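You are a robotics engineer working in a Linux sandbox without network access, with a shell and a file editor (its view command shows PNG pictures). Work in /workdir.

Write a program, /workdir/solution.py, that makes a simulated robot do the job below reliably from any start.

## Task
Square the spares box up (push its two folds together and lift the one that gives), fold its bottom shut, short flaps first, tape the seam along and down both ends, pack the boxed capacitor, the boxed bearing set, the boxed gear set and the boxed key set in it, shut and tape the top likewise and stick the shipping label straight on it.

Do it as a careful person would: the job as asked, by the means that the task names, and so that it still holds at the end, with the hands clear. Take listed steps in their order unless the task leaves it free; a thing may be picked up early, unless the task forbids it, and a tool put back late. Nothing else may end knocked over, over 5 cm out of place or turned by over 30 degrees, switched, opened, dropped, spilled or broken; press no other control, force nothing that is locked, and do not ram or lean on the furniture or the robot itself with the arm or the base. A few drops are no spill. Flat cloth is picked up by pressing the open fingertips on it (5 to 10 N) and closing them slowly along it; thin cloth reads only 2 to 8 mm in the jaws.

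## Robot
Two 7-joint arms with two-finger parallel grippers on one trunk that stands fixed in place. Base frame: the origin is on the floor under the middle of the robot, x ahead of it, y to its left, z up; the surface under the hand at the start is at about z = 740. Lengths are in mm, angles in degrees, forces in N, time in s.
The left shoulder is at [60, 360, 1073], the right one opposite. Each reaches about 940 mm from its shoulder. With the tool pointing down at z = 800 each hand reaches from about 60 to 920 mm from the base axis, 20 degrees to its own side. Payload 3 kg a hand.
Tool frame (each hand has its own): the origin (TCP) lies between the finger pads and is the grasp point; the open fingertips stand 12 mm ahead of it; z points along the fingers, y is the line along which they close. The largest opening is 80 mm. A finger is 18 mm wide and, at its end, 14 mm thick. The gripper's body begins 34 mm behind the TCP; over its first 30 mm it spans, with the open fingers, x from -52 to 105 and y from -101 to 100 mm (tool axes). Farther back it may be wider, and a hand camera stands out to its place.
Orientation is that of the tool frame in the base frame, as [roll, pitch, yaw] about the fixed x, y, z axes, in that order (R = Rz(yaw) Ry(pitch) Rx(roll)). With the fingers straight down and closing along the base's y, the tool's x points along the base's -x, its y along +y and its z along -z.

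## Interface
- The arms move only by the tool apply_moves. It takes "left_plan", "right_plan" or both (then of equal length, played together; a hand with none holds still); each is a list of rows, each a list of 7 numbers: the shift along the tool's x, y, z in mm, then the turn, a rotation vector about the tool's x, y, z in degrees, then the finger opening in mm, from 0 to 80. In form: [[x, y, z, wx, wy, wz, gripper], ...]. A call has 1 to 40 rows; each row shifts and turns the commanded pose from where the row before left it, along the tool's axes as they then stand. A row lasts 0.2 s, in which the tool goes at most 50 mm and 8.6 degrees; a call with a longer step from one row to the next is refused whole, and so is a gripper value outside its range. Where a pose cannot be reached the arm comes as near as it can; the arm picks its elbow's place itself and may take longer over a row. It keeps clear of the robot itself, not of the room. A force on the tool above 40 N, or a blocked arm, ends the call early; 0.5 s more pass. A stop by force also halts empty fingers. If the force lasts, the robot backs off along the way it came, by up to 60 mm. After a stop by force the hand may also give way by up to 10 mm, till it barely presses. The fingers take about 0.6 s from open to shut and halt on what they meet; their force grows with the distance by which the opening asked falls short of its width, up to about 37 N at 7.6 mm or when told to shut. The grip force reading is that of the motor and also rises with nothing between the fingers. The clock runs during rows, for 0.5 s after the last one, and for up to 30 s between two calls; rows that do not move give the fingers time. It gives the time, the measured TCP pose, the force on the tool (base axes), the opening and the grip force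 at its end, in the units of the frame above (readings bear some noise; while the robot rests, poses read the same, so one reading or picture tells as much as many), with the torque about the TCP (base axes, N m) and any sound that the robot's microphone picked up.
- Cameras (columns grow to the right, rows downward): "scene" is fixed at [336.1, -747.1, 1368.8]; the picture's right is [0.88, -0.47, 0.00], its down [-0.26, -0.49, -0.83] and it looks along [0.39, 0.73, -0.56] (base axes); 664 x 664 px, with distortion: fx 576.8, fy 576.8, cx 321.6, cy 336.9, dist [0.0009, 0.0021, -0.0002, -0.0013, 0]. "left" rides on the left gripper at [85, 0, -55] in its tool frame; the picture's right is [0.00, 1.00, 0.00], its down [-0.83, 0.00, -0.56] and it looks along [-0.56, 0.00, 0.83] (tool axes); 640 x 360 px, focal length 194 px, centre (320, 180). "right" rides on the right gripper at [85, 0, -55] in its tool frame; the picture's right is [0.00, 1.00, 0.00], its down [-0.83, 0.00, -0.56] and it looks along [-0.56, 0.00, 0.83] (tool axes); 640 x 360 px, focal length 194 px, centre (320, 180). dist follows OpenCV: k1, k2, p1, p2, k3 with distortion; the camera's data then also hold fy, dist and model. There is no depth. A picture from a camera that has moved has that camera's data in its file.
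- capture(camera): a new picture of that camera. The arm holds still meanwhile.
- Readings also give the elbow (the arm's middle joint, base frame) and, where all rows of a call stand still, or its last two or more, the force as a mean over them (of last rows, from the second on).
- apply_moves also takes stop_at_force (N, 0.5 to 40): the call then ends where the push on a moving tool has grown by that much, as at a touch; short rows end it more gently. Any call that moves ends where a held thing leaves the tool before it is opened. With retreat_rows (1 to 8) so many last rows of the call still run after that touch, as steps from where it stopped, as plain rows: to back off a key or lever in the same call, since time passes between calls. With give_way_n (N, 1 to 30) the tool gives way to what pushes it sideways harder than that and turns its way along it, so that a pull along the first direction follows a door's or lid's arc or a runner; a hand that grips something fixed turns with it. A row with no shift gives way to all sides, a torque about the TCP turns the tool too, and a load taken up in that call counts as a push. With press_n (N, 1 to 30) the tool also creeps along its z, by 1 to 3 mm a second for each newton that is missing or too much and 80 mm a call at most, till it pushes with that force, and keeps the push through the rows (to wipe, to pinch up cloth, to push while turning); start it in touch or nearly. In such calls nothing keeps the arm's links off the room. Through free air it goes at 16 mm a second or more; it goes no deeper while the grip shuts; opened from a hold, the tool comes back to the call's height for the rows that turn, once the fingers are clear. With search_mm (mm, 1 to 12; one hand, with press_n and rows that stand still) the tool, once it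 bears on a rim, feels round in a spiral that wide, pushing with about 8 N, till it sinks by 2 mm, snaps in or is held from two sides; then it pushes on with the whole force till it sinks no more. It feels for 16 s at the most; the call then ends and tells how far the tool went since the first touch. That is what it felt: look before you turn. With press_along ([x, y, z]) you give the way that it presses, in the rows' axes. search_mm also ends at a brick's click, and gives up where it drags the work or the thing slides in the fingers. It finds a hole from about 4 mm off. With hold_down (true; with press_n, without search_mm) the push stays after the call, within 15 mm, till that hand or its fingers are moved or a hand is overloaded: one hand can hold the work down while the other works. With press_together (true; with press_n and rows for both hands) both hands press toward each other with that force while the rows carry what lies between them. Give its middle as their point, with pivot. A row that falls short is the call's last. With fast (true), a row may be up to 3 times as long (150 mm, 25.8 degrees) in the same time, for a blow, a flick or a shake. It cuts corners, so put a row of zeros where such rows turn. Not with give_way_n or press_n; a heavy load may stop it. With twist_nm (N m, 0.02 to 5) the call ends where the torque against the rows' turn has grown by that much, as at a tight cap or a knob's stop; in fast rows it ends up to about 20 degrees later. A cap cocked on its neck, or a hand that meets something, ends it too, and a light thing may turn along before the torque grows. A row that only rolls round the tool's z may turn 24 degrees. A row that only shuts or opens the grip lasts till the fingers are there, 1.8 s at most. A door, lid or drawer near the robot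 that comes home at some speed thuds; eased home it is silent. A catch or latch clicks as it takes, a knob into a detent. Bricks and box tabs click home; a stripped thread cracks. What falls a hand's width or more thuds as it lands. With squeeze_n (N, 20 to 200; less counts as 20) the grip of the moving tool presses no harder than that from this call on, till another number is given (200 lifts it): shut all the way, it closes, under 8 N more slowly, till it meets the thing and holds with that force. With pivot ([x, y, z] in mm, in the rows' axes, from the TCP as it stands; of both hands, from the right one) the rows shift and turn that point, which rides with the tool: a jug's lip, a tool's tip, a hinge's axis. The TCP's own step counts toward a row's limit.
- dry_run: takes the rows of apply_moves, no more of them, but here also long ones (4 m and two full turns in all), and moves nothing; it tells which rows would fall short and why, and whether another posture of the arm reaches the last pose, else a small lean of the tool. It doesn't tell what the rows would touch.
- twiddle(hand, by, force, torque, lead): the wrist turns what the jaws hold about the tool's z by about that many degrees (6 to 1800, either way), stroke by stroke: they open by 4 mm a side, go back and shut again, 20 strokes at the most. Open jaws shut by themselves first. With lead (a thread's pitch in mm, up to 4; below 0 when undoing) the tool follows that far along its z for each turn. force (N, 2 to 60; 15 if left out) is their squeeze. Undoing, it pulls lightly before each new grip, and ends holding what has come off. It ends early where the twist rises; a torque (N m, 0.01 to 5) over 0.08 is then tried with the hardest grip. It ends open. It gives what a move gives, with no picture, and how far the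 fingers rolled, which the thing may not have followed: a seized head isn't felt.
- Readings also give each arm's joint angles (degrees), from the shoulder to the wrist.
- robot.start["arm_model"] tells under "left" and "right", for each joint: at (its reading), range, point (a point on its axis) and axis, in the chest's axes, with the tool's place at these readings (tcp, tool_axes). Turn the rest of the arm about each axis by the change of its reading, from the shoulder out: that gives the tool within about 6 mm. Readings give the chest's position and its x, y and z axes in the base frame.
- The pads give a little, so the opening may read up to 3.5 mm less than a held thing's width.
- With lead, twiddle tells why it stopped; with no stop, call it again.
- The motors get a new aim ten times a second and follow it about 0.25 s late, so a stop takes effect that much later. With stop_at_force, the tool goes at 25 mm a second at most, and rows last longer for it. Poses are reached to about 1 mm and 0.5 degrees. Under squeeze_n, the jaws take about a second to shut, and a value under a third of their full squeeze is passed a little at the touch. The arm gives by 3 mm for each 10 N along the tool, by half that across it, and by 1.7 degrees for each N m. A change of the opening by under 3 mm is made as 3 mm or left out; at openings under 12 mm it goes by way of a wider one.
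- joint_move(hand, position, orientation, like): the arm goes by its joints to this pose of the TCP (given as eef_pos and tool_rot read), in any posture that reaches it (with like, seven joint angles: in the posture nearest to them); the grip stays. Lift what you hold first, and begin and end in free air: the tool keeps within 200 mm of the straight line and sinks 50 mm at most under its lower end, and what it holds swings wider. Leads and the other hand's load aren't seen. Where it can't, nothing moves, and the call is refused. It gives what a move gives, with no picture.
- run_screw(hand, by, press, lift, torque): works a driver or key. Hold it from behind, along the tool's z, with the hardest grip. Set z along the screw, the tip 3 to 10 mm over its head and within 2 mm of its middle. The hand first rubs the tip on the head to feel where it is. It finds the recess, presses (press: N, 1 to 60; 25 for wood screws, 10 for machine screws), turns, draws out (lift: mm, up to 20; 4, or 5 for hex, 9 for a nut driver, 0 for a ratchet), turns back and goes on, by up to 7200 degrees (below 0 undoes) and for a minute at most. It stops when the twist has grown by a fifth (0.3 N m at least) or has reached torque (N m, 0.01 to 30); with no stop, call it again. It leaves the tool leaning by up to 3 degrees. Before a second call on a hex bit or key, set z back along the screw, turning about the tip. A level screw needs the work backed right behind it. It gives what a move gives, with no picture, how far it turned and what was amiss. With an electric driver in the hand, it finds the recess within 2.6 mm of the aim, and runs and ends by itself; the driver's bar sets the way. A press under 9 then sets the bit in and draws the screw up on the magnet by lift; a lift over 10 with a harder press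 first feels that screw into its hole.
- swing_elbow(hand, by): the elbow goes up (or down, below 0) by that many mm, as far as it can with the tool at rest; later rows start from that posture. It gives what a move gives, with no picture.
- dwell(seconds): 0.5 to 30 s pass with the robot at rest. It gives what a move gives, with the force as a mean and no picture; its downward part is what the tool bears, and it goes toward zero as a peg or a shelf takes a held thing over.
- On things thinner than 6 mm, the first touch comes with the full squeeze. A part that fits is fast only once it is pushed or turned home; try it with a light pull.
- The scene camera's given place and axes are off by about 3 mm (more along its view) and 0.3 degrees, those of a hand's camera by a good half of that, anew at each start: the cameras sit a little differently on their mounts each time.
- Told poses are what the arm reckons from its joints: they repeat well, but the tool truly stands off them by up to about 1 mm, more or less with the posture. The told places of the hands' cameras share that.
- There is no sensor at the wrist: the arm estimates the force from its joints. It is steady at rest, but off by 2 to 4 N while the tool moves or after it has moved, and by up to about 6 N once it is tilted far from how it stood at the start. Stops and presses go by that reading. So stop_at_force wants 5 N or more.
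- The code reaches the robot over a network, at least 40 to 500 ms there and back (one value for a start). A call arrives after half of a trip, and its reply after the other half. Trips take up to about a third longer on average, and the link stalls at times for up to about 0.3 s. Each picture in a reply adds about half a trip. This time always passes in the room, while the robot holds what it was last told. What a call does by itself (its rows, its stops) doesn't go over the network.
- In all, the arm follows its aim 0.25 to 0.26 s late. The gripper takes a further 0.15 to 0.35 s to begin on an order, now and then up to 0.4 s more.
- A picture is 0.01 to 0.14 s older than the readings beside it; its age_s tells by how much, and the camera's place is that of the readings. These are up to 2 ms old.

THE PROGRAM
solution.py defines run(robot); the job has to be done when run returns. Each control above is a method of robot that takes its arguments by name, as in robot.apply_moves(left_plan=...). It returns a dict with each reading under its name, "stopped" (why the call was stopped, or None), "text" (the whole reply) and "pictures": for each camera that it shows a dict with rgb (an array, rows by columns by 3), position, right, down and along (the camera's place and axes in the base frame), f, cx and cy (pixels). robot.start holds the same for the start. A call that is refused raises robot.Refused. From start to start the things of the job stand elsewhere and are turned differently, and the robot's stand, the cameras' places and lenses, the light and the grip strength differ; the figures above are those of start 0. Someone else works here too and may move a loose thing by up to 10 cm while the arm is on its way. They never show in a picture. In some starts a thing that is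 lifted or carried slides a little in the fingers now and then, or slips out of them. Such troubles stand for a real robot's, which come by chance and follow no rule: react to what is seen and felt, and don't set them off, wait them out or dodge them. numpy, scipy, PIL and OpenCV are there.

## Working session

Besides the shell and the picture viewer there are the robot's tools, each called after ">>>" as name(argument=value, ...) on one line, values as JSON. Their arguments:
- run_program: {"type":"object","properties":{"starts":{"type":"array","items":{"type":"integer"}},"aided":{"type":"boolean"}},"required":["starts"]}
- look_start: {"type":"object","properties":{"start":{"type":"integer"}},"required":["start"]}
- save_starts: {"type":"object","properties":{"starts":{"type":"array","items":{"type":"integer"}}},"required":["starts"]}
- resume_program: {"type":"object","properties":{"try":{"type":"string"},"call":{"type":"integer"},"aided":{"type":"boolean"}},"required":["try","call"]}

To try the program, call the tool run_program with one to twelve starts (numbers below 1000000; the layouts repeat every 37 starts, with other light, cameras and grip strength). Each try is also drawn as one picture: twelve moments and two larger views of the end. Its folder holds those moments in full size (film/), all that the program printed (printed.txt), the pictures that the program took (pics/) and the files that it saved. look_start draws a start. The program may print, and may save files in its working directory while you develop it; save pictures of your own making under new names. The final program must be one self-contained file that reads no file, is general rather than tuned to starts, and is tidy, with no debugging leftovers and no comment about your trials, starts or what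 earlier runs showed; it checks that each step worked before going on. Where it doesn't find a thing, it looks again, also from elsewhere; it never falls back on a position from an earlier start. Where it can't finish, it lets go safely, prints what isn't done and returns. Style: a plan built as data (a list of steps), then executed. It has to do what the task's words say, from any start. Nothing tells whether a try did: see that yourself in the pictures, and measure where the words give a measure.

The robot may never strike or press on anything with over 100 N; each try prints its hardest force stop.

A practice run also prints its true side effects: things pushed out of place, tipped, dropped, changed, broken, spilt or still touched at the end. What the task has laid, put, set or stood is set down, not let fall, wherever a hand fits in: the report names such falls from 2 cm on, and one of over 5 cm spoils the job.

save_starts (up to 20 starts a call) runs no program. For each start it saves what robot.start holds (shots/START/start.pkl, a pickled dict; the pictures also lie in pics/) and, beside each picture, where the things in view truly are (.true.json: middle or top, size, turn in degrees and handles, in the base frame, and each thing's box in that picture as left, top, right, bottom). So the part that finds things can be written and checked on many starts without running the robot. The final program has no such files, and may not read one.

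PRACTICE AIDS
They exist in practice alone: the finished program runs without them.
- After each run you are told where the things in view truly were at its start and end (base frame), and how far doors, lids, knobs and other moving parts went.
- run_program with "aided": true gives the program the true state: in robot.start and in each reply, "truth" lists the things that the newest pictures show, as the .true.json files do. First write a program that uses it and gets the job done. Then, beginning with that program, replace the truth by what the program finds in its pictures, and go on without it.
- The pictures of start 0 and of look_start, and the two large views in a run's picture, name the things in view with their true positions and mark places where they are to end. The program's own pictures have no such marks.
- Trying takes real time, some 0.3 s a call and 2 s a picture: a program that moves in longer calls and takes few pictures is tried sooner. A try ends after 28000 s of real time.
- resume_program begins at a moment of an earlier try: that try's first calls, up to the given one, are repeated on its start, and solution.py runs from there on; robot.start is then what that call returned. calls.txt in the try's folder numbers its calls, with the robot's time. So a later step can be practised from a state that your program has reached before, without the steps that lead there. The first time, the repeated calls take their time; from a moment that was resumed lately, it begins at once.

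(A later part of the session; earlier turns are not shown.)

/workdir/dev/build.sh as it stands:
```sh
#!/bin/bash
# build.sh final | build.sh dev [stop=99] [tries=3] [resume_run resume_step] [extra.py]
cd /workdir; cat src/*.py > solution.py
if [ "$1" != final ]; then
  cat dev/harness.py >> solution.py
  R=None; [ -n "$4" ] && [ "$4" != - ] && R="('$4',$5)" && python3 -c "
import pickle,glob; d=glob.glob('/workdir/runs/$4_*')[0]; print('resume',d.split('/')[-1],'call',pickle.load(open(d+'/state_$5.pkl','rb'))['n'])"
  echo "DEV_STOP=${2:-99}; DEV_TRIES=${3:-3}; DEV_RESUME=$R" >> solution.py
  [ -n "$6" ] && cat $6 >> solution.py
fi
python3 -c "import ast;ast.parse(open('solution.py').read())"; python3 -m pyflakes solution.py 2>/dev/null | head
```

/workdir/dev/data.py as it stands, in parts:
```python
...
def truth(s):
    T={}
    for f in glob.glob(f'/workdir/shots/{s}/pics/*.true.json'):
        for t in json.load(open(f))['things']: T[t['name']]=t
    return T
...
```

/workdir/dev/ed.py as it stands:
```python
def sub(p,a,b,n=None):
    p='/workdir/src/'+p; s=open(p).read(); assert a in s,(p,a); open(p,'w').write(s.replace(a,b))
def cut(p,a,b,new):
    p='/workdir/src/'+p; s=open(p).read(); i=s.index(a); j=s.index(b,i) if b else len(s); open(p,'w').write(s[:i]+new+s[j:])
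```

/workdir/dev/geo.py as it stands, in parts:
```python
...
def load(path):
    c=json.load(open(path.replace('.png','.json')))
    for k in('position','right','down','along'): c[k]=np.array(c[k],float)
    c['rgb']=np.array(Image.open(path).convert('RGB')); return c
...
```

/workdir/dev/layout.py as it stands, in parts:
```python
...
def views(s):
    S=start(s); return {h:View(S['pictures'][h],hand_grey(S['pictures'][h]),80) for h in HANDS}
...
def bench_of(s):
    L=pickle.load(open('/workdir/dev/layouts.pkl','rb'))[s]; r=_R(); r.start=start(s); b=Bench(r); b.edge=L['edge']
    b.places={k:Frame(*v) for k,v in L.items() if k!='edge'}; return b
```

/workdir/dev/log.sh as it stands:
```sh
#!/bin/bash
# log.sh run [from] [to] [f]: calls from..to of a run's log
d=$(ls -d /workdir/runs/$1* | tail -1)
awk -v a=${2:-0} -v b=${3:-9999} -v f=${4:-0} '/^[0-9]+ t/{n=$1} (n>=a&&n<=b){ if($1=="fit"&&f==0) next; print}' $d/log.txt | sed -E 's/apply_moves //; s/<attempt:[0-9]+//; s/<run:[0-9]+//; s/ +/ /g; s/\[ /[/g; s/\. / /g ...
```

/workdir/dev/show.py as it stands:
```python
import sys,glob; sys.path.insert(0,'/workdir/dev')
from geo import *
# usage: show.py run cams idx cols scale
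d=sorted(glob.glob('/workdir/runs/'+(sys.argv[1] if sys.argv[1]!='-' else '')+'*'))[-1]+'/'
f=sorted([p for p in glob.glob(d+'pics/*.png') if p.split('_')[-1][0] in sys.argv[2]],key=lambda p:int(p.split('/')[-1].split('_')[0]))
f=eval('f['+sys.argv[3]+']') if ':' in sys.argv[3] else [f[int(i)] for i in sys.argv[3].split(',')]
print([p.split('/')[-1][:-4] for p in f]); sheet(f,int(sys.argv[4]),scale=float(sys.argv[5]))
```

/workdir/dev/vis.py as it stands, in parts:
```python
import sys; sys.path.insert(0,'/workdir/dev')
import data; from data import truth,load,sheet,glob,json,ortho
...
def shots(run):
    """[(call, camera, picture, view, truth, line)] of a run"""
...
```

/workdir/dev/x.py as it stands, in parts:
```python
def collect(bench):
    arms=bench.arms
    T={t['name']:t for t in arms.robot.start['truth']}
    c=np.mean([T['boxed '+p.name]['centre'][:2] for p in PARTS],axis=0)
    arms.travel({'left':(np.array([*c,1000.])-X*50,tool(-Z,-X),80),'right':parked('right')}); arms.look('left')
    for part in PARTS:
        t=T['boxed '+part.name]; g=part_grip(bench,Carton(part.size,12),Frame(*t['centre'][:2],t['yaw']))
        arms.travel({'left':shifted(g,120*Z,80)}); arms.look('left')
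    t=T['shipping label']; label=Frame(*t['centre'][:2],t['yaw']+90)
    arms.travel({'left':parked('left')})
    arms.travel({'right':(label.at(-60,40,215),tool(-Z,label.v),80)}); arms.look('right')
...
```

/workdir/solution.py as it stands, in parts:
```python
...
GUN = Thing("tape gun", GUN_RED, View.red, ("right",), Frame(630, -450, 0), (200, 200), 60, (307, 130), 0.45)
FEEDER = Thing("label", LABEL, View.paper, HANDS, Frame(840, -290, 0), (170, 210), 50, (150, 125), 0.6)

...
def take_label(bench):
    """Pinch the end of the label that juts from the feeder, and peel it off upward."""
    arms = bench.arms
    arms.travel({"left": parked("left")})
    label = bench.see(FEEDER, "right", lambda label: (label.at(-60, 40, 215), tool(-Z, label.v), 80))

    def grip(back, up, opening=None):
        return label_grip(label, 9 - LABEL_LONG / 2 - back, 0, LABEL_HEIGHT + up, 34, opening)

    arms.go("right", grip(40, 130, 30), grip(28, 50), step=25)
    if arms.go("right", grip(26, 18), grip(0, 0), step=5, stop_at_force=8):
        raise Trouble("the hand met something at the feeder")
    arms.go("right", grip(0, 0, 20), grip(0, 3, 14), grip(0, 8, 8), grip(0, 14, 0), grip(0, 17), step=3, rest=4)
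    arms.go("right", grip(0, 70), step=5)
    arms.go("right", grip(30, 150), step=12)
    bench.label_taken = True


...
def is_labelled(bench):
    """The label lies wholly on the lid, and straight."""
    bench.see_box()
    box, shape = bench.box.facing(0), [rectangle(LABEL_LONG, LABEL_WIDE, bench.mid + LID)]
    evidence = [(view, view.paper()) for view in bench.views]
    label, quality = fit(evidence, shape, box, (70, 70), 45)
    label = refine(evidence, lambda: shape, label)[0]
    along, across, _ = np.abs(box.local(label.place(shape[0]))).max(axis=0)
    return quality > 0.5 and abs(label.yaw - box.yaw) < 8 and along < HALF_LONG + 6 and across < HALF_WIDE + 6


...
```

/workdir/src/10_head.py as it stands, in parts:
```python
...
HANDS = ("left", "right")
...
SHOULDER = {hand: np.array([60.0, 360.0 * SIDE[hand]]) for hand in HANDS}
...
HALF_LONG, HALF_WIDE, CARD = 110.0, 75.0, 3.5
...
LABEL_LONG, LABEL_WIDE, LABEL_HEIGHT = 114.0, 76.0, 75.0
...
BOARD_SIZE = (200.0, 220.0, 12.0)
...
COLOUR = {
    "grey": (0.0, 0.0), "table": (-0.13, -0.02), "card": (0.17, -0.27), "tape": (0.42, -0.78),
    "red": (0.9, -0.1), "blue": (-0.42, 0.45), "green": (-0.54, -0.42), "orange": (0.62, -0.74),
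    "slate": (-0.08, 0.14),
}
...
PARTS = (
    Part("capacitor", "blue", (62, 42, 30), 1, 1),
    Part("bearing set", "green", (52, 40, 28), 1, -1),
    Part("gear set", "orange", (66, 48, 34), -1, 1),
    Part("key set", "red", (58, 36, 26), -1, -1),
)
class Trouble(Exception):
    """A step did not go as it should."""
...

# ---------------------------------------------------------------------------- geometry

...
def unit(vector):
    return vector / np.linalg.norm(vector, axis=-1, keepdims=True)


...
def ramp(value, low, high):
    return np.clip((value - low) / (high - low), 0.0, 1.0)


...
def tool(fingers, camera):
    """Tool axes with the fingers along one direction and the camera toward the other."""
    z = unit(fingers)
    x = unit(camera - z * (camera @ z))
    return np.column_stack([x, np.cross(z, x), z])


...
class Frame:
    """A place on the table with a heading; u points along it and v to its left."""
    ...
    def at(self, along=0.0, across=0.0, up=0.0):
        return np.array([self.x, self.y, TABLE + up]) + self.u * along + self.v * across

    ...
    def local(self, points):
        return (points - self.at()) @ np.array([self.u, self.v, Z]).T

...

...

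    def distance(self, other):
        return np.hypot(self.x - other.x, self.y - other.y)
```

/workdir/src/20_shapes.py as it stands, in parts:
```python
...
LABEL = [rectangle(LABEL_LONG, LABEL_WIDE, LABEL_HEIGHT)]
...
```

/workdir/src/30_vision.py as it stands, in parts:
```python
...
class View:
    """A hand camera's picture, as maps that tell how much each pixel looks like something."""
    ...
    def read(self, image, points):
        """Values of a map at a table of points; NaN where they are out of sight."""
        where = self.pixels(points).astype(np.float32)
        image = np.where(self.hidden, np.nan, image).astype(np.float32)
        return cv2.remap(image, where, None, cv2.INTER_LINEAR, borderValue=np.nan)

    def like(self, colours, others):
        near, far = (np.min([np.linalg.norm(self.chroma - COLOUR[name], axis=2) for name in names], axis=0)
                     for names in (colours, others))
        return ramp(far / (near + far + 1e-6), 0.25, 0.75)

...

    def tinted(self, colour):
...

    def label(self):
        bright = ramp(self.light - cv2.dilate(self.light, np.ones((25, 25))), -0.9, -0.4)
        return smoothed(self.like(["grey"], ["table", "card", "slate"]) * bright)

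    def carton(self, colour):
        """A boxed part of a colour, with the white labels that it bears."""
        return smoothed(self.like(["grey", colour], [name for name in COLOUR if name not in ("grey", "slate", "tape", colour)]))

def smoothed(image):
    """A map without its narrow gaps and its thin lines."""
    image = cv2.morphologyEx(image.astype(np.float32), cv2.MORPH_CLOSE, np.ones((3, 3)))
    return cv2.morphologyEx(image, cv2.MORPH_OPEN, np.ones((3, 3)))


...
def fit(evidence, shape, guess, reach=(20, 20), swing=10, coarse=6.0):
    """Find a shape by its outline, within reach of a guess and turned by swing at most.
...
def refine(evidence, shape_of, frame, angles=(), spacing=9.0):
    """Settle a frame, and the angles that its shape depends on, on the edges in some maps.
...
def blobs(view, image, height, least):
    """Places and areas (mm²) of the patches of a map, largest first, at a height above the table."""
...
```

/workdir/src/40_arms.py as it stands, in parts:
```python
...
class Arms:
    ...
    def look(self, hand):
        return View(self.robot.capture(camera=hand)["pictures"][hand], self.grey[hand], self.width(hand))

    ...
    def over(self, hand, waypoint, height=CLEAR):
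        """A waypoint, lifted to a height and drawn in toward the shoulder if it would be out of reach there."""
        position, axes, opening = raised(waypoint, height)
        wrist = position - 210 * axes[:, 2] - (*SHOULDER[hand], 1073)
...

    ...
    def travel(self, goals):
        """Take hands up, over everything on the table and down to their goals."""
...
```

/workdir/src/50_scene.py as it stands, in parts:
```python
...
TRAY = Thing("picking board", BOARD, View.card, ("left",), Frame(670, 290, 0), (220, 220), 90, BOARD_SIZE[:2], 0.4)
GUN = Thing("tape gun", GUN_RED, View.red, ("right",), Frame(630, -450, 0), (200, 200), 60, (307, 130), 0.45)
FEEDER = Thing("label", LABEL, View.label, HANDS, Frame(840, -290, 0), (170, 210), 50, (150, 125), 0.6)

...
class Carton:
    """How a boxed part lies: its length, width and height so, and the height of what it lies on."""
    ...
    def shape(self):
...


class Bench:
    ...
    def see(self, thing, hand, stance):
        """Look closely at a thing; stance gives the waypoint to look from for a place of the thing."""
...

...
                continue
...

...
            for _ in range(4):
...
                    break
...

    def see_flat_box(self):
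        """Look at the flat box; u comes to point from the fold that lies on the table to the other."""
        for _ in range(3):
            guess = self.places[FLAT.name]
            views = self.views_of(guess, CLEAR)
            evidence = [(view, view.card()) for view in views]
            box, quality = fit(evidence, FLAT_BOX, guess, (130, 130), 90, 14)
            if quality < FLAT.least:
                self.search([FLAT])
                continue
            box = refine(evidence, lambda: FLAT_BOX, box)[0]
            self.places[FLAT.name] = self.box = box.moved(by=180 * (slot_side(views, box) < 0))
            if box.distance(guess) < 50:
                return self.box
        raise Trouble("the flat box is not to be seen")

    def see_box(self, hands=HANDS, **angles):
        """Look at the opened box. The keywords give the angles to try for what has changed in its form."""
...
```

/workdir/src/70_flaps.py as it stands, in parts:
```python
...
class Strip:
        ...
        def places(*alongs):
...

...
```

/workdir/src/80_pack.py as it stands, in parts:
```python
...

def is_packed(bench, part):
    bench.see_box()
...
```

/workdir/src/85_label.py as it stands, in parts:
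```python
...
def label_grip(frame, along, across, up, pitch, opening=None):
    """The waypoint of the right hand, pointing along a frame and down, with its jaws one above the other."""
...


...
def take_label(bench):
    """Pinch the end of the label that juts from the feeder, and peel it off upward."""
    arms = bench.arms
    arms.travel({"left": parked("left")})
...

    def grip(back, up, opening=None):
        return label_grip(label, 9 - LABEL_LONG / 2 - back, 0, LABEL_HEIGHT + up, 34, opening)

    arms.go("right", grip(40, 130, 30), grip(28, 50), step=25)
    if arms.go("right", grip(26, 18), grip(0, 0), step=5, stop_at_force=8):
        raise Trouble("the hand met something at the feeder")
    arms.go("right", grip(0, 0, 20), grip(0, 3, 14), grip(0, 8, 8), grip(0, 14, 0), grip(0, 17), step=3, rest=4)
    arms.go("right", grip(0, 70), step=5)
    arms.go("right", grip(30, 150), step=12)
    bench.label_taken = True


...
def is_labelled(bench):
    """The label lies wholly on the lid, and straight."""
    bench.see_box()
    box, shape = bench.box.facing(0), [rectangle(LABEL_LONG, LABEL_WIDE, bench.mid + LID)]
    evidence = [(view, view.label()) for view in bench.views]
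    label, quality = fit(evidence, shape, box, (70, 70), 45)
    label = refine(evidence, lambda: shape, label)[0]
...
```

View /workdir/v/a.png

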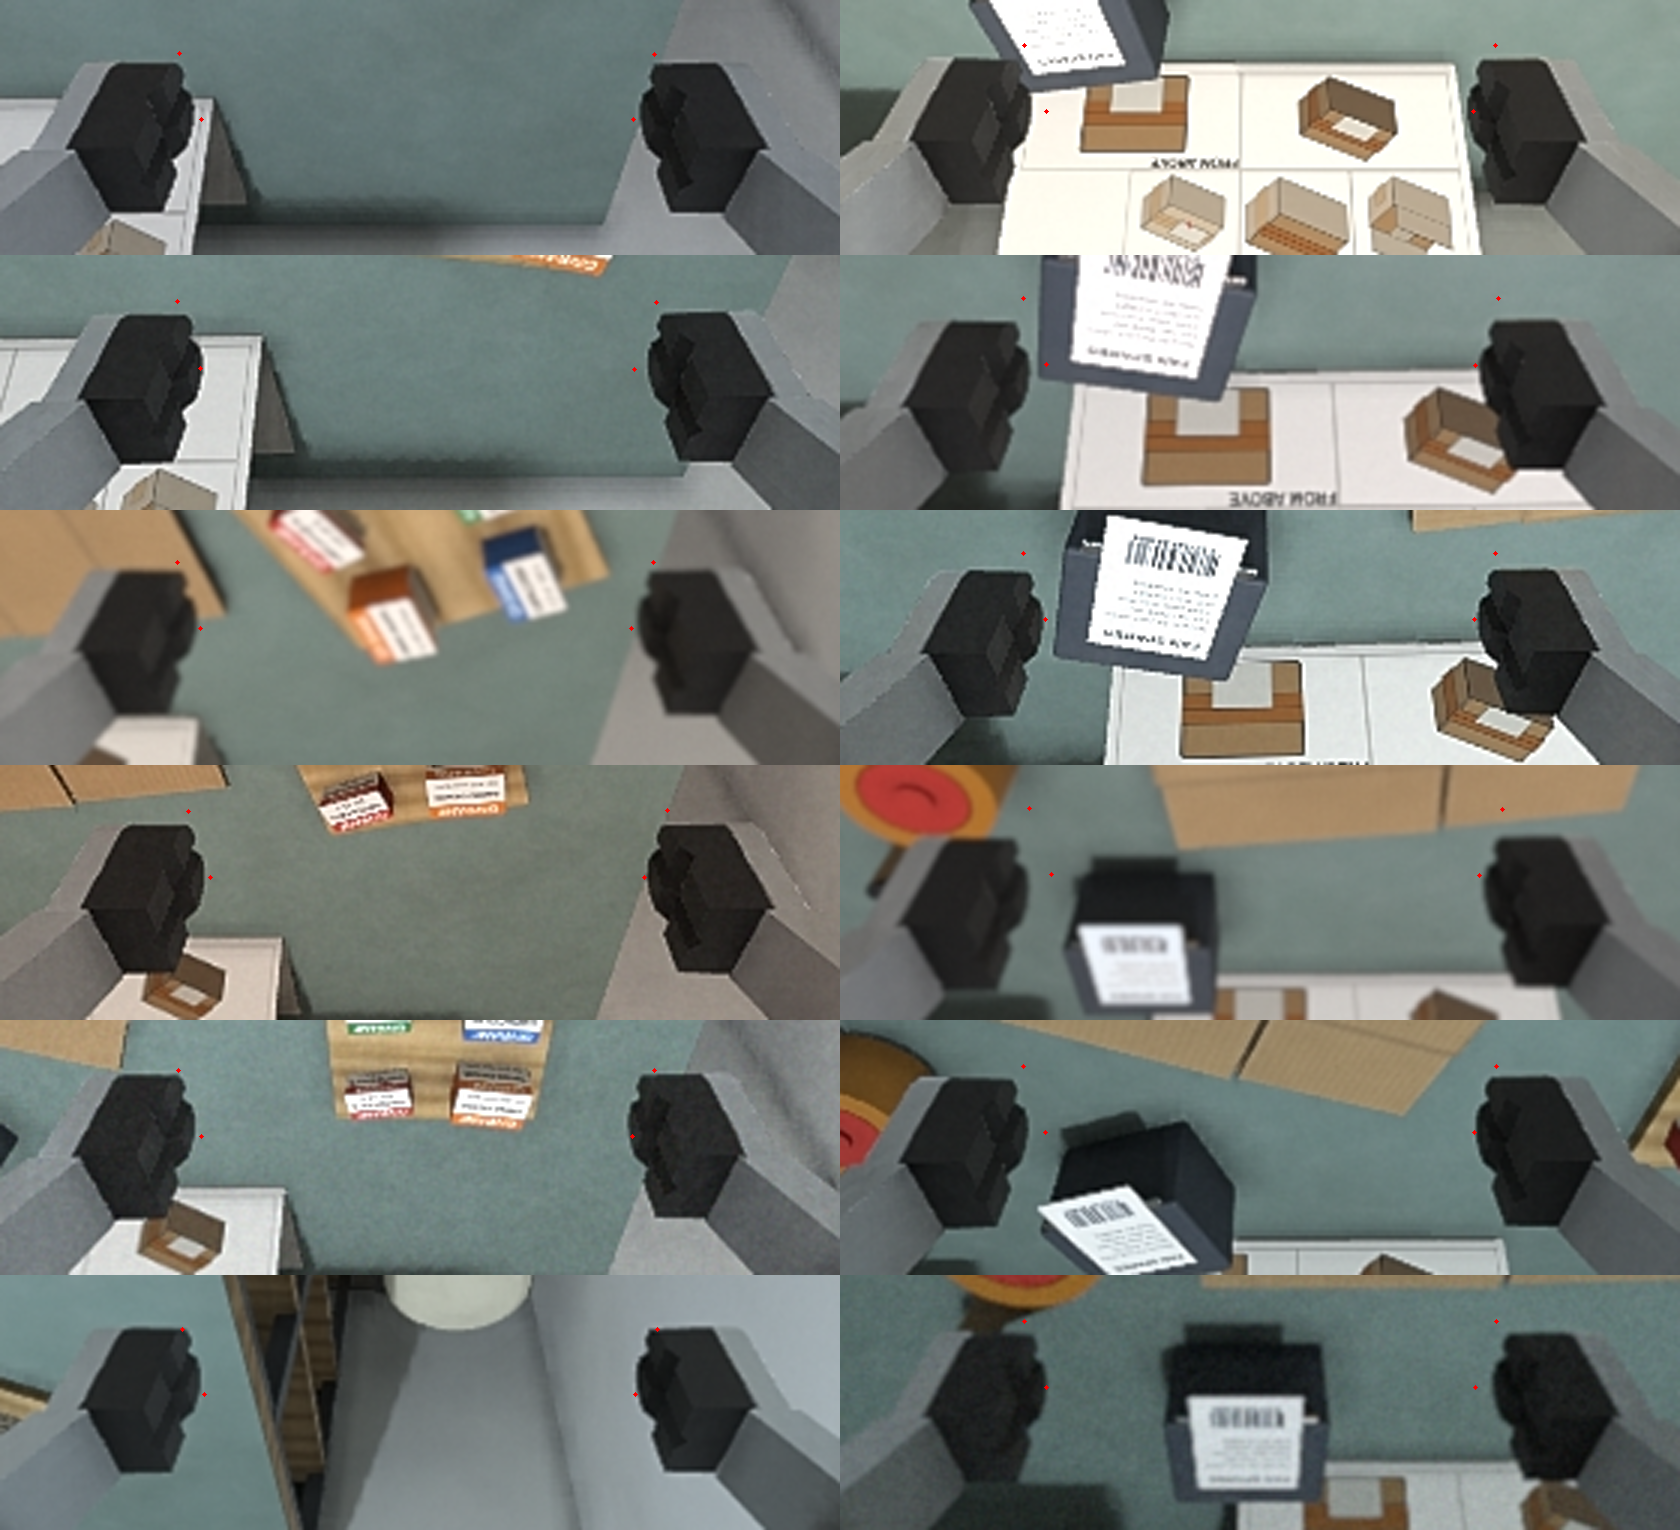

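```bash
cd /workdir && cat > /tmp/e.py <<'EOF'
from ed import *
sub('30_vision.py','''        return self.like([colour], [name for name in COLOUR if name not in (colour, "tape")])

    def paper(self, behind):
        """White paper in front of some colours, with the gaps of its print closed."""
        return smoothed(self.like(["grey"], behind))
''','''        """The colour of a boxed part, with the white print on it filled in."""
        coloured = self.like([colour], [name for name in COLOUR if name not in (colour, "tape", "slate")])
        return cv2.morphologyEx(coloured.astype(np.float32), cv2.MORPH_CLOSE, np.ones((7, 7)))
''')
sub('50_scene.py','LABEL, View.paper,','LABEL, View.label,')
sub('85_label.py','view.paper()','view.label()')
sub('85_label.py','''    label = bench.see(FEEDER, "right", lambda label: (label.at(-60, 40, 215), tool(-Z, label.v), 80))
''','''    label = bench.see(FEEDER, "right", lambda label: label_grip(label, -90, 0, LABEL_HEIGHT + 130, 50, 80))
''')
sub('50_scene.py','''    def see_flat_box(self):''','''    def find_part(self, view, part):
        """The carton and its place that fit a view best, or None. It may lie on any face, on or off the board."""
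        evidence, (length, width, height) = [(view, view.carton(part.colour))], part.size
        board, best, found = self.places[TRAY.name], 0.4, None
        for blob in blobs(view, view.tinted(part.colour), 35, 50)[:5]:
            if (np.linalg.norm(blob[:2] - SHOULDER["left"]) > 940 or self.box.holds(blob, 2 * HALF_LONG + 40, 2 * HALF_WIDE + 20)
                    or self.places[GUN.name].holds(blob, *GUN.footprint)):
                continue
            foot = BOARD_SIZE[2] * board.holds(blob, BOARD_SIZE[0] + 20, BOARD_SIZE[1] + 20)
            for size, yaw in product((part.size, (length, height, width), (width, height, length)), (0, 90)):
                carton = Carton(size, foot)
                place, contrast = fit(evidence, carton.shape, Frame(*blob[:2], yaw), (40, 40), 45, 7)
                place, _, quality = refine(evidence, lambda: carton.shape, place, spacing=4)
                score = contrast * quality * (1 if size == part.size else 0.85)
                if score > best:
                    best, found = score, (carton, place)
        return found

    def see_part(self, part, stance):
        """Search for a boxed part, then look at it from the waypoint that stance gives for it."""
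        board = self.places[TRAY.name]
        for x, y, height in ((board.x - 60, board.y, 190), (board.x - 90, board.y, 340), (470, 230, 380), (520, -20, 380)):
            goal, guess = self.arms.over("left", (np.array([x, y, 0.0]), tool(-Z, -X), 80), height), None
            for _ in range(4):
                self.arms.travel({"left": goal})
                found = self.find_part(self.arms.look("left"), part)
                if not found:
                    break
                if guess and found[1].distance(guess) < 20:
                    return found
                goal, guess = stance(*found), found[1]
        raise Trouble(f"the {part.name} is not to be seen")

    def see_flat_box(self):''')
sub('10_head.py','''    def distance(self, other):''','''    def holds(self, points, length, width):
        """Whether points lie over an oblong about this place."""
        return bool(np.all(np.abs(self.local(points)[..., :2]) < (length / 2, width / 2)))

    def distance(self, other):''')
cut('80_pack.py','def is_packed','# ------','''def is_packed(bench, part):
    bench.see_box()
    return any(bench.box.holds(blob, 2 * HALF_LONG, 2 * HALF_WIDE + 20)
               for view in bench.views for blob in blobs(view, view.tinted(part.colour), 30, 100))


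''') if False else None
s=open('/workdir/src/80_pack.py').read(); i=s.index('def is_packed')
open('/workdir/src/80_pack.py','w').write(s[:i]+'''def is_packed(bench, part):
    bench.see_box()
    return any(bench.box.holds(blob, 2 * HALF_LONG, 2 * HALF_WIDE + 20)
               for view in bench.views for blob in blobs(view, view.tinted(part.colour), 30, 100))


''')
sub('85_label.py','''    along, across, _ = np.abs(box.local(label.place(shape[0]))).max(axis=0)
    return quality > 0.5 and abs(label.yaw - box.yaw) < 8 and along < HALF_LONG + 6 and across < HALF_WIDE + 6
''','''    return quality > 0.5 and abs(label.yaw - box.yaw) < 8 and box.holds(label.place(shape[0]), 232, 162)
''')
EOF
PYTHONPATH=dev python3 /tmp/e.py; cat > /tmp/t.py <<'EOF'
import sys; sys.path.insert(0,'/workdir/dev'); from layout import *
import time
for s in (5,17,28,35):
    S=shots(f'052_start{s}'); T={t['name']:t for t in pickle.load(open(f'/workdir/runs/052_start{s}/state_0.pkl','rb'))['start']['truth']}
    b=bench_of(s); b.box=Frame(500,-100,0)
    for k,part in enumerate(PARTS):
        t=T['boxed '+part.name]; o=''
        for v in (S[0][3],S[1+k][3]):
            t0=time.time(); F=b.find_part(v,part)
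            o+=' | none' if not F else f" | {err(F[1],*t['centre'][:2],t['yaw'],180)} {F[0].size==part.size} {F[0].foot} {time.time()-t0:.1f}s"
        print(s,part.colour,o)
o=[]
for s in range(37):
    T=truth(s); V=views(s)
    f,q=fit([(V[h],V[h].label()) for h in HANDS],LABEL,FEEDER.region,FEEDER.reach,50,12); t=T['shipping label']
    o.append(f"{s}:{err(f,*t['centre'][:2],t['yaw']+90).round().astype(int).tolist()}{q:.2f}".replace(' ',''))
print(*o)
EOF
python3 /tmp/t.py
```

```text
5 blue  | [-0.9 -0.8  1.5] True 12.0 0.4s | [ 0.1 -1.4 -0.2] True 12.0 0.4s
5 green  | [-0.9 -0.3 -0.1] True 12.0 0.4s | [ 0.2 -0.7 -0.3] True 12.0 0.4s
5 orange  | [-1.2  0.  -1. ] True 12.0 0.4s | [-0.4 -2.2  0.6] True 12.0 0.4s
5 red  | none | [ 0.3 -1.4  0. ] True 12.0 0.4s
17 blue  | [ 0.7 -0.3 -0.7] True 12.0 0.4s | [ 0.9  1.1 -1.1] True 12.0 0.4s
17 green  | [ 2.5 -1.   0.9] True 12.0 0.4s | [ 1.9 -0.9 -1.1] True 12.0 0.4s
17 orange  | [ 0.8 -0.4 -0.6] True 12.0 0.8s | [ 1.5  0.2 -1.3] True 12.0 0.8s
17 red  | none | [ 1.   0.  -1.7] True 12.0 0.4s
28 blue  | [-2.3 -2.8  0.4] True 12.0 0.4s | [-3.4  2.7  0.4] True 12.0 0.4s
28 green  | [-1.5 -1.9  0.8] True 12.0 0.4s | [-3.6  0.8 -1.3] True 12.0 0.4s
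28 orange  | [-3.5 -2.5  2. ] True 12.0 0.4s | [-3.8  2.8 -0.6] True 12.0 0.4s
28 red  | none | [-3.7  1.6 -2.1] True 12.0 0.4s
35 blue  | [-1.5 -0.6  0.6] True 12.0 0.8s | [-0.9 -0.8 -0.7] True 12.0 0.4s
35 green  | [-7.9  2.4 -0.6] False 12.0 0.3s | [-0.5  0.9  0.1] True 12.0 0.3s
35 orange  | [-0.7 -0.1  0.6] True 12.0 0.4s | [0.1 0.8 0.8] True 12.0 0.4s
35 red  | none | [-0.6  1.3  0.7] True 12.0 0.4s
0:[-2,-2,-1]0.97 1:[1,-2,0]0.85 2:[-4,1,-1]0.92 3:[-4,-2,-3]0.98 4:[-8,8,-12]1.00 5:[2,-2,-1]0.82 6:[-4,-2,0]0.97 7:[-3,0,0]0.95 8:[0,0,1]1.00 9:[-1,2,-1]0.94 10:[7,-1,-4]0.96 11:[-1,-2,-1]0.96 12:[-1,7,-7]0.97 13:[0,-2,1]0.97 14:[0,0,-1]0.95 15:[52,-152,14]0.00 16:[-3,7,2]0.94 17:[10,-4,-1]0.74 18:[-2,-2,0]0.98 19:[3,-3,0]0.99 20:[-3,2,-1]1.00 21:[-2,-1,0]0.98 22:[-2,6,-10]0.91 23:[-6,0,-1]0.97 24:[1,2,1]0.99 25:[1,-2,0]0.97 26:[2,0,0]0.86 27:[-2,-2,-1]0.94 28:[-4,-1,-3]0.98 29:[-2,2,-2]0.99 30:[-13,2,1]0.89 31:[0,-3,0]1.00 32:[-2,-1,-2]0.99 33:[0,-4,1]0.99 34:[0,2,-1]0.99 35:[2,0,-1]0.98 36:[-5,2,0]0.99
```

```bash
cd /workdir && cat > /tmp/e.py <<'EOF'
from ed import *
cut('30_vision.py','    def tinted','    def label','''    def tinted(self, colour):
        """The hue of a boxed part, even where it is pale, with the white print on it filled in."""
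        hue = unit(np.array(COLOUR[colour]))

        def strength(chroma):
            return chroma @ hue - 1.5 * np.abs(chroma @ (hue[1], -hue[0]))

        plain = max(strength(np.array(COLOUR[name])) for name in ("grey", "table", "card", "slate"))
        coloured = ramp(strength(self.chroma) - plain, 0.1, 0.3)
        return cv2.morphologyEx(coloured.astype(np.float32), cv2.MORPH_CLOSE, np.ones((7, 7)))

''')
EOF
PYTHONPATH=dev python3 /tmp/e.py; python3 /tmp/t.py | cut -c1-60 | head -16
python3 - <<'EOF'
import pickle,glob,shutil
d=glob.glob('/workdir/runs/048_*')[0]; shutil.copy(d+'/state_10.pkl',d+'/state_11.pkl'); print(d)
EOF
dev/build.sh dev 17 2 048 11
```

```text
5 blue  | [-0.9 -0.8  1.5] True 12.0 0.4s | [ 0.1 -1.4 -0.2]
5 green  | [-0.9 -0.3 -0.1] True 12.0 0.4s | [ 0.2 -0.8 -0.3
5 orange  | [-1.2  0.  -0.7] True 12.0 0.4s | [-0.3 -2.2  0.
5 red  | [-0.2 -0.7  0.1] True 12.0 0.8s | [ 0.3 -1.4  0.1] 
17 blue  | [ 0.7 -0.3 -0.7] True 12.0 0.4s | [ 0.9  1.1 -1.1
17 green  | [ 2.4 -1.   0.7] True 12.0 0.4s | [ 1.8 -0.9 -1.
17 orange  | [ 0.8 -0.4 -0.6] True 12.0 1.2s | [ 1.5  0.2 -1
17 red  | none | [ 1.1  0.1 -1.6] True 12.0 0.4s
28 blue  | [-2.3 -2.7  0.4] True 12.0 0.4s | [-3.4  2.7  0.3
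28 green  | [-1.5 -1.8  0.5] True 12.0 0.4s | [-3.6  0.8 -1.
28 orange  | [-3.5 -2.3  1.8] True 12.0 0.8s | [-3.8  2.8 -0
28 red  | none | [-3.7  1.6 -2.1] True 12.0 0.4s
35 blue  | [-1.6 -0.6  0.6] True 12.0 0.7s | [-0.9 -0.8 -0.7
35 green  | [-7.8  2.4 -0.5] False 12.0 0.4s | [-0.5  0.9  0
35 orange  | [-0.8 -0.   0.3] True 12.0 0.4s | [0.1 0.8 0.7]
35 red  | [-2.7  0.9  2.3] True 12.0 0.4s | [-0.6  1.3  0.7]
/workdir/runs/048_start8
resume 048_start8 call 159
```

>>> resume_program(try="048_start8", call=159, aided=true)

```text
start 8: the program ran to its end; ended at 752 s after 138 calls; force stops 0; side effects: none; picture: runs/053_start8/film.png
truly, at the start (base frame, mm): spares box middle [531.0, 21.0, 742.0], turned 9.0 degrees; boxed capacitor middle [698.0, 417.0, 767.0], turned -157.0 degrees; spares box inside top [538.0, -24.0, 818.0], turned 9.0 degrees; boxed bearing set middle [604.0, 377.0, 766.0], turned -152.0 degrees; boxed gear set middle [742.0, 321.0, 769.0], turned -162.0 degrees; boxed key set middle [652.0, 273.0, 765.0], turned -145.0 degrees; shipping label middle [790.0, -232.0, 815.0], turned -105.0 degrees; spares box front bottom flap middle [545.0, -67.0, 742.0], turned to 0.0 degrees (shut 90.0, open 0.0); spares box left bottom flap middle [509.0, -69.0, 748.0], turned to 0.0 degrees (shut 90.0, open 0.0); spares box back bottom flap middle [693.0, -45.0, 751.0], turned to 0.0 degrees (shut 90.0, open 0.0); spares box right bottom flap middle [727.0, -36.0, 744.0], turned to -0.0 degrees (shut 90.0, open 0.0); spares box left wall middle [497.0, 15.0, 748.0], turned to 2.0 degrees (shut 90.0, open 0.0); label feeder middle [815.0, -239.0, 777.0], turned -105.0 degrees; spares box back wall middle [680.0, 43.0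, 751.0], turned to 178.0 degrees (shut 90.0, open 0.0); picking board middle [677.0, 346.0, 746.0], turned -154.0 degrees; spares box left top flap middle [484.0, 99.0, 748.0], turned to 0.0 degrees (shut 90.0, open 0.0)
truly, at the end (base frame, mm): spares box middle [444.0, -34.0, 792.0], turned 90.0 degrees; boxed capacitor middle [559.0, -56.0, 761.0], turned 179.0 degrees; spares box inside top [520.0, -35.0, 748.0], turned 90.0 degrees; boxed bearing set middle [491.0, -54.0, 760.0], turned -3.0 degrees; boxed gear set middle [561.0, -3.0, 763.0], turned 178.0 degrees; boxed key set middle [490.0, -7.0, 759.0], turned -1.0 degrees; shipping label middle [790.0, -232.0, 815.0], turned -105.0 degrees; spares box left top flap middle [520.0, -144.0, 877.0], turned to 0.3 degrees (shut 90.0, open 0.0); spares box right top flap middle [521.0, 80.0, 877.0], turned to -1.4 degrees (shut 90.0, open 0.0); spares box front top flap middle [436.0, -34.0, 881.0], turned to -11.1 degrees (shut 90.0, open 0.0); spares box back top flap middle [605.0, -31.0, 880.0], turned to -11.3 degrees (shut 90.0, open 0.0); spares box left wall middle [520.0, -144.0, 792.0], turned to 88.3 degrees (shut 90.0, open 0.0); spares box right wall middle [521.0, 79.0, 792.0], turned to 88.3 degrees (shut 90.0, open 0.0); spares box back wall middle [597.0, -31.0, 792.0], turned to 91.7 degrees (shut 90.0, open 0.0); spares box left bottom flap middle [519.0, -106.0, 745.0], turned to 89.7 degrees (shut 90.0, open 0.0); spares box right bottom flap middle [522.0, 41.0, 745.0], turned to 89.7 degrees (shut 90.0, open 0.0)
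truly, parts that move: spares box front bottom flap turns from 90 (shut) to 0 (open) degrees: 0 at the start, 0 to 90.3 on the way, 90 at the end; spares box left bottom flap turns from 90 (shut) to 0 (open) degrees: 0 at the start, 0 to 90 on the way, 89.7 at the end; spares box back bottom flap turns from 90 (shut) to 0 (open) degrees: 0 at the start, 0 to 90.3 on the way, 90 at the end; spares box right bottom flap turns from 90 (shut) to 0 (open) degrees: -0 at the start, -0 to 90 on the way, 89.7 at the end; spares box left wall turns from 90 (shut) to 0 (open) degrees: 2 at the start, 2 to 88.3 on the way, 88.3 at the end; spares box back wall turns from 90 (shut) to 0 (open) degrees: 178 at the start, 91.7 to 178 on the way, 91.7 at the end; spares box left top flap turns from 90 (shut) to 0 (open) degrees: 0 at the start, 0 to 0.3 on the way, 0.3 at the end; spares box right wall turns from 90 (shut) to 0 (open) degrees: 88.2 at the start, 88.2 to 88.3 on the way, 88.3 at the end
11@159 open it wide t434 e[-2.5 2.1 -1.1] [ 93  1 -32 -31]/88.3 [0 0 -32 -32]
12@171 pack the capac t500 e[-1.1 2.7 -0.8] [ 92  1 -32 -30]/88.3 [0 0 -32 -32]
13@195 pack the beari t559 e[-1.5 3.2 -0.7] [ 93  0 -32 -30]/88.3 [0 -1 -32 -32]
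14@218 pack the gear  t626 e[-1.8 2.8 -0.7] [ 92  0 -32 -30]/88.3 [0 -1 -32 -32]
pack the key set: the hand missed the key set
15@245 pack the key s t724 e[-1.5 5.1 -0.3] [ 93  0 -33 -29]/88.3 [0 -1 -32 -31]
16@286 turn the box c t751 e[-1.9 1.5 -0. ] [ 91  3 -10 -9]/88.3 [0 -1 -11 -11]
end @ 297
```

```bash
cd /workdir && dev/log.sh 053 171 195 | cut -c1-170; echo; dev/log.sh 053 245 268 | cut -c1-170; python3 dev/show.py 053 l -12:-1 4 0.6
```

```text
171 t434.2 capture look:553<views_of:717<see_box:805 right
== 12 pack the capacitor
172 t441.4 joint_move swing:623<travel:640<take_part:1334 | l [516.1 195.5 1110.3] F[0 0.8 -2.7] w79.9 | r [400.1 -400 1100.1] F[1.4 0.5 -2.8] w79.9
173 t443.2 travel:644<take_part:1334<pack:1370 | l [516 195.8 1110.1] F[-2.6 1.8 0.3] w79.9 | r [439.7 -330.1 1099.9] F[0.1 0.6 -1.4] w79.9
174 t447.6 travel:644<see_part:775<take_part:1335 | l [615.3 344.5 930 ] F[-1.4 -0.3 -1.2] w79.9 | r [439.7 -330.1 1100 ] F[0.2 0 -1.7] w79.9
175 t447.6 capture look:553<see_part:776<take_part:1335 left
176 t452.0 travel:644<see_part:775<take_part:1335 | l [677 407.6 903.3] F[-1.5 -0.6 0.8] w79.9 | r [439.5 -330.2 1100 ] F[0.8 0.5 -2.4] w79.9
177 t452.0 capture look:553<see_part:776<take_part:1335 left
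178 t454.9 take_part:1337<pack:1370 | l [679.1 408.6 819.1] F[-3 1 0.8] w65.9 | r [439.7 -330 1099.9] F[0.6 0.8 -2.6] w79.9
179 t457.2 take_part:1338<pack:1370 | l [678.4 408.2 783.6] F[-0.7 -1.6 -1.3] w65.9 | r [439.7 -330 1099.9] F[0.1 -0.1 -1.9] w79.9
180 t459.8 grip:606<take_part:1340<pack:1370 | l [678.4 408.3 783.8] F[-0.6 -1.6 -1.5] w40.7 | r [439.8 -330 1099.9] F[0.3 -0.1 -1.9] w79.9
181 t461.6 take_part:1343<pack:1370 | l [678.4 408.7 843.3] F[-3 1.3 -1 ] w40.7 | r [440 -329.8 1099.9] F[1.8 0.4 -2.2] w79.9
182 t464.3 travel:644<views_of:715<see_box:805 | l [678.6 408.7 843.5] F[-1 0.1 -2.5] w40.7 | r [515.4 -52.1 1109.3] F[0.1 0.2 -2.5] w79.9
183 t464.3 capture look:553<views_of:717<see_box:805 right
184 t467.9 travel:644<watch_box:825<pack:1372 | l [678.6 407.9 843.1] F[-2 -0.3 0.2] w40.7 | r [439.9 -330.6 1100.5] F[0.3 1.1 -2.9] w79.9
185 t472.1 travel:644<lower_part:1357<pack:1373 | l [543.2 79.3 963.8] F[-0.5 1.7 1.6] w40.7 | r [440.1 -330.2 1100.7] F[1.1 0 -3 ] w79.9
186 t479.7 lower_part:1360<pack:1373 | l [562.2 73.4 816.3] F[-1.9 -0.8 -0.9] w40.7 | r [440 -330.5 1100.6] F[0 -0.1 -2.4] w79.9
187 t483.2 lower_part:1362<pack:1373 | l [564.3 75.4 792 ] F[-0.8 0.9 0.1] w40.7 | r [440 -330.4 1100.6] F[0.1 0 -2.4] w79.9
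188 t485.0 grip:606<lower_part:1363<pack:1373 | l [564.3 75.5 792.1] F[-0.7 0.8 0.5] w50.7 | r [440 -330.4 1100.6] F[0.1 -0.1 -2.4] w79.9
189 t488.7 lower_part:1364<pack:1373 | l [546.1 77.8 861.6] F[-2 -1.3 -0.1] w50.7 | r [440 -330.3 1100.7] F[1.3 0.5 -3.4] w79.9
190 t490.8 lower_part:1365<pack:1373 | l [546.8 77.7 966.4] F[-1.5 0.3 -2 ] w50.7 | r [440.2 -330.5 1100.5] F[0.9 0.7 -2.8] w79.9
191 t492.3 rise:618<travel:638<views_of:715 | l [545.8 77.9 1061.2] F[-3 0.3 -3.2] w50.7 | r [440.1 -330.4 1100.6] F[0.5 0.9 -1.7] w79.9
192 t497.2 joint_move swing:623<travel:640<views_of:715 | l [475.1 267.5 1109.9] F[-0.9 -0.4 -0.1] w50.7 | r [440.1 -330.4 1100.6] F[0.3 0 -1.8] w79.9
193 t500.2 travel:644<views_of:715<see_box:805 | l [514.8 197 1110 ] F[-2.7 2 -0.4] w79.5 | r [514.9 -52.2 1110.5] F[0.8 0 -1.9] w79.9
194 t500.2 capture look:553<views_of:717<see_box:805 left
195 t500.2 capture look:553<views_of:717<see_box:805 right
== 13 pack the bearing set

245 t625.8 capture look:553<views_of:717<see_box:805 right
== 15 pack the key set
246 t629.9 travel:644<take_part:1334<pack:1370 | l [515.1 200.3 1110.3] F[-2.9 2.3 0.1] w79.5 | r [439.7 -330 1100 ] F[1.4 1.4 -1.9] w79.9
247 t634.1 travel:644<see_part:775<take_part:1335 | l [615.4 344.7 929.8] F[-2.8 -0.1 0 ] w79.5 | r [439.5 -329.8 1100.1] F[0.5 -0.4 -2.6] w79.9
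248 t634.1 capture look:553<see_part:776<take_part:1335 left
249 t637.2 travel:644<see_part:775<take_part:1335 | l [584.6 344.6 1079.6] F[-2.2 -2.4 -1.2] w79.5 | r [439.9 -329.3 1100.2] F[0.4 0.2 -2.5] w79.9
250 t637.2 capture look:553<see_part:776<take_part:1335 left
251 t641.4 travel:644<see_part:775<take_part:1335 | l [635.2 263.4 910.9] F[-2.6 0 1 ] w79.5 | r [439.5 -329.7 1100.5] F[-0.4 -0.2 -2.4] w79.9
252 t641.4 capture look:553<see_part:776<take_part:1335 left
253 t644.5 take_part:1337<pack:1370 | l [637.3 262.7 813.7] F[-3.1 0 -1.7] w59.6 | r [439.9 -329.7 1100.3] F[0.6 -0.5 -2.9] w79.9
254 t646.8 take_part:1338<pack:1370 | l [637.7 262.4 778.7] F[-1.4 0.7 1 ] w59.6 | r [439.7 -329.7 1100.4] F[0.4 -0.5 -2.9] w79.9
255 t650.0 grip:606<take_part:1340<pack:1370 | l [637.7 262.5 778.8] F[-1.4 0.7 0.9] w0.0 | r [439.8 -329.7 1100.4] F[0.4 -0.5 -2.7] w79.9
256 t652.1 grip:606<let_go:1497 | l [637.7 262.5 778.8] F[-1.4 0.6 0.9] w60.7 | r [439.8 -329.7 1100.4] F[0.4 -0.5 -2.8] w59.9
257 t654.4 rise:618<let_go:1498 | l [636.9 262.8 1059.5] F[-2 1.1 -0.5] w60.7 | r [439.9 -329.6 1100.3] F[0.9 0 -2.2] w59.9
258 t658.3 joint_move swing:623<travel:640<views_of:715 | l [479.2 270.1 1109.6] F[-2 0 0.9] w60.7 | r [439.8 -329.5 1100.4] F[-0.3 0.3 -1.8] w59.9
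259 t661.1 travel:644<views_of:715<see_box:805 | l [518.9 200.2 1110.1] F[-2.6 -0.3 -0.9] w79.9 | r [519.1 -49.7 1109.5] F[0.7 -1 -1.6] w79.9
260 t661.1 capture look:553<views_of:717<see_box:805 left
261 t661.1 capture look:553<views_of:717<see_box:805 right
262 t665.4 travel:644<take_part:1334<pack:1370 | l [518.9 199.7 1110 ] F[-2 -1.4 -1.7] w79.9 | r [439 -330 1100.1] F[1.4 0.2 -1.9] w79.9
263 t669.6 travel:644<see_part:775<take_part:1335 | l [614.7 344.6 929.8] F[-0.6 -0.3 1.4] w79.9 | r [439.2 -329.6 1100.1] F[-0.4 0.7 -2.6] w79.9
264 t669.6 capture look:553<see_part:776<take_part:1335 left
265 t672.6 travel:644<see_part:775<take_part:1335 | l [585.1 344.8 1080.1] F[-1.2 1.9 1 ] w79.9 | r [439.4 -329.5 1100.2] F[0.6 1.3 -1.2] w79.9
266 t672.6 capture look:553<see_part:776<take_part:1335 left
267 t676.8 travel:644<see_part:775<take_part:1335 | l [692.2 342.7 899.3] F[-0.8 1.1 -1.2] w79.9 | r [439.6 -329.7 1100.3] F[0.3 -0.5 -1.3] w79.9
268 t676.8 capture look:553<see_part:776<take_part:1335 left
['276_left', '278_left', '296_left', '300_left', '302_left', '305_left', '313_left', '317_left', '320_left', '322_left', '340_left']
```

View /workdir/v/a.png

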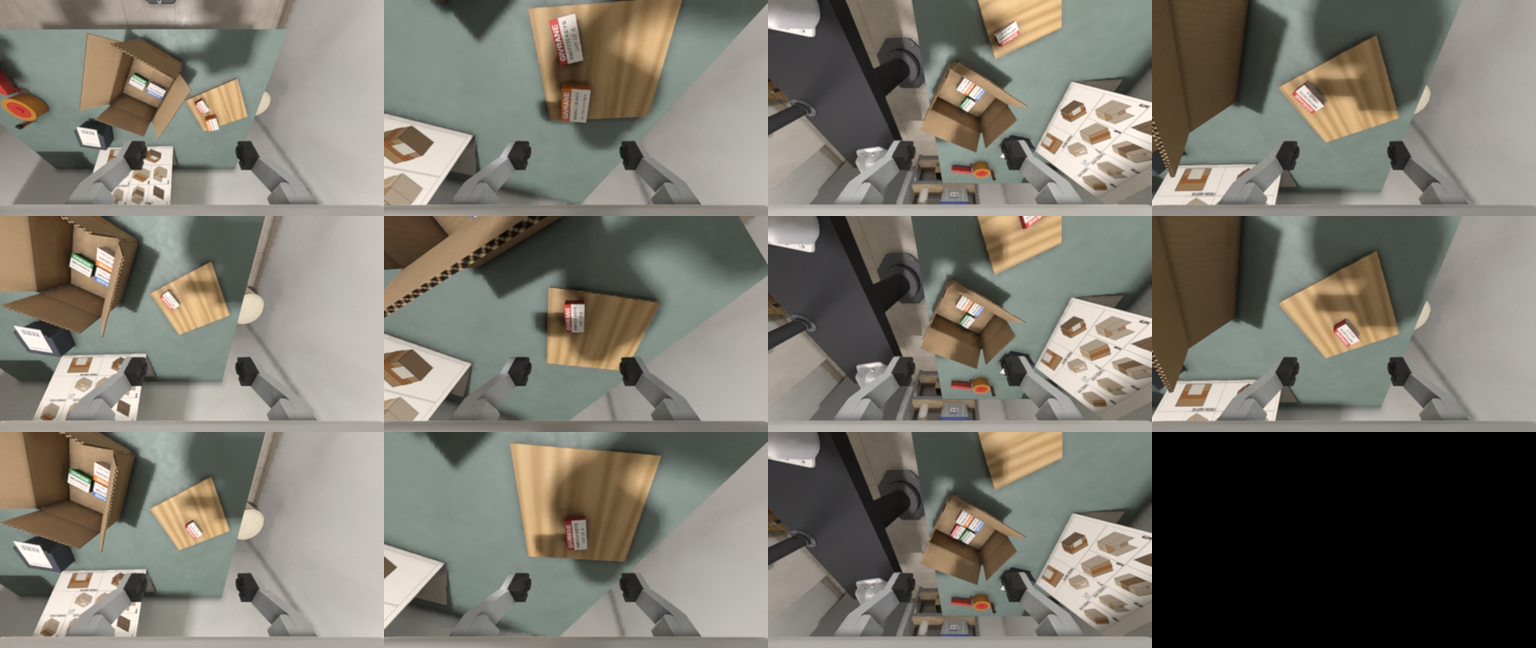

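```bash
cd /workdir && cat > /tmp/t.py <<'EOF'
import sys; sys.path.insert(0,'/workdir/dev'); from layout import *
S=shots('053'); b=bench_of(8); b.box=Frame(540,75,-30); ims=[]
L=[x for x in S if 'see_part' in x[5]]
for n,c,P,v,T,l in L:
    k=0 if n<195 else 1 if n<218 else 2 if n<245 else 3; part=PARTS[k]
    F=b.find_part(v,part); t=T.get('boxed '+part.name)
    print(n,part.colour,round(v.eye[2]),len(blobs(v,v.tinted(part.colour),35,50)),None if not F else (err(F[1],*t['centre'][:2],t['yaw'],180),F[0]))
    if not F: ims.append(np.hstack([P['rgb'][:260,150:490],(np.dstack([v.tinted(part.colour)]+[v.carton(part.colour)]*2)*255)[:260,150:490].astype(np.uint8)]))
cv2.imwrite('/workdir/v/a.png',np.vstack([np.hstack(ims[:2]),np.hstack(ims[2:4])])[...,::-1])
EOF
python3 /tmp/t.py; dev/log.sh 053 247 250 1 | cut -c1-100 | head -30
```

```text
175 blue 984 1 (array([-2.1, -1. ,  0.7]), Carton(size=(62, 42, 30), foot=12.0))
177 blue 964 1 (array([-1.1, -1. ,  0.2]), Carton(size=(62, 42, 30), foot=12.0))
198 green 984 1 (array([-0.8,  0.5,  1.9]), Carton(size=(52, 40, 28), foot=12.0))
200 green 964 1 (array([-0.5, -0. ,  0.5]), Carton(size=(52, 40, 28), foot=12.0))
221 orange 984 2 None
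223 orange 1134 5 None
225 orange 1174 2 (array([0.7, 2.9, 4.5]), Carton(size=(66, 48, 34), foot=12.0))
227 orange 969 2 (array([-0.3, -0.6, -0. ]), Carton(size=(66, 48, 34), foot=12.0))
248 red 984 1 None
250 red 1134 1 (array([-1.8,  0.5, -1.2]), Carton(size=(58, 26, 36), foot=12.0))
252 red 972 1 (array([-0. ,  0.2,  0.8]), Carton(size=(58, 36, 26), foot=12.0))
264 red 984 1 None
266 red 1134 1 (array([ 2.5, -0.5, -5.3]), Carton(size=(58, 36, 26), foot=12.0))
268 red 961 1 (array([-0.5, -0.3,  0.4]), Carton(size=(58, 36, 26), foot=12.0))
247 t634.1 travel:644<see_part:775<take_part:1335 | l [615.4 344.7 929.8] F[-2.8 -0.1 0 ] w79.5 | r 
248 t634.1 capture look:553<see_part:776<take_part:1335 left
 fit [651.3 272.6 32.3] q0.57
 fit refined [652.9 270.9 36.3] [] q0.55
 fit [651.3 272.6 34.2] q0.56
 fit refined [653 270.9 36.5] [] q0.53
 fit [647.8 274.3 37.9] q0.52
 fit refined [648.6 274.1 38.1] [] q0.54
 fit [647.8 274.3 36.4] q0.54
 fit refined [648.6 274.1 38.1] [] q0.54
 fit [628.5 279.6 40.6] q0.25
 fit refined [633.9 274.7 42.9] [] q0.33
 fit [623.3 281.3 121.6] q0.25
 fit refined [638.1 276.6 86.7] [] q0.36
249 t637.2 travel:644<see_part:775<take_part:1335 | l [584.6 344.6 1079.6] F[-2.2 -2.4 -1.2] w79.5 |
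250 t637.2 capture look:553<see_part:776<take_part:1335 left
 fit [653.9 270.6 32.3] q0.61
 fit refined [653.8 270.4 32.1] [] q0.64
 fit [653.9 268.9 40.1] q0.58
 fit refined [653.5 270.6 31.2] [] q0.66
 fit [650.4 272.4 34.7] q0.71
 fit refined [650.2 273.5 33.8] [] q0.79
 fit [650.4 272.4 33.2] q0.71
 fit refined [650.4 273.5 33.9] [] q0.79
 fit [641.6 267.1 36.1] q0.38
 fit refined [639.4 272.3 22.9] [] q0.55
 fit [631.1 275.9 112.6] q0.39
 fit refined [636.3 273.6 99 ] [] q0.52
```

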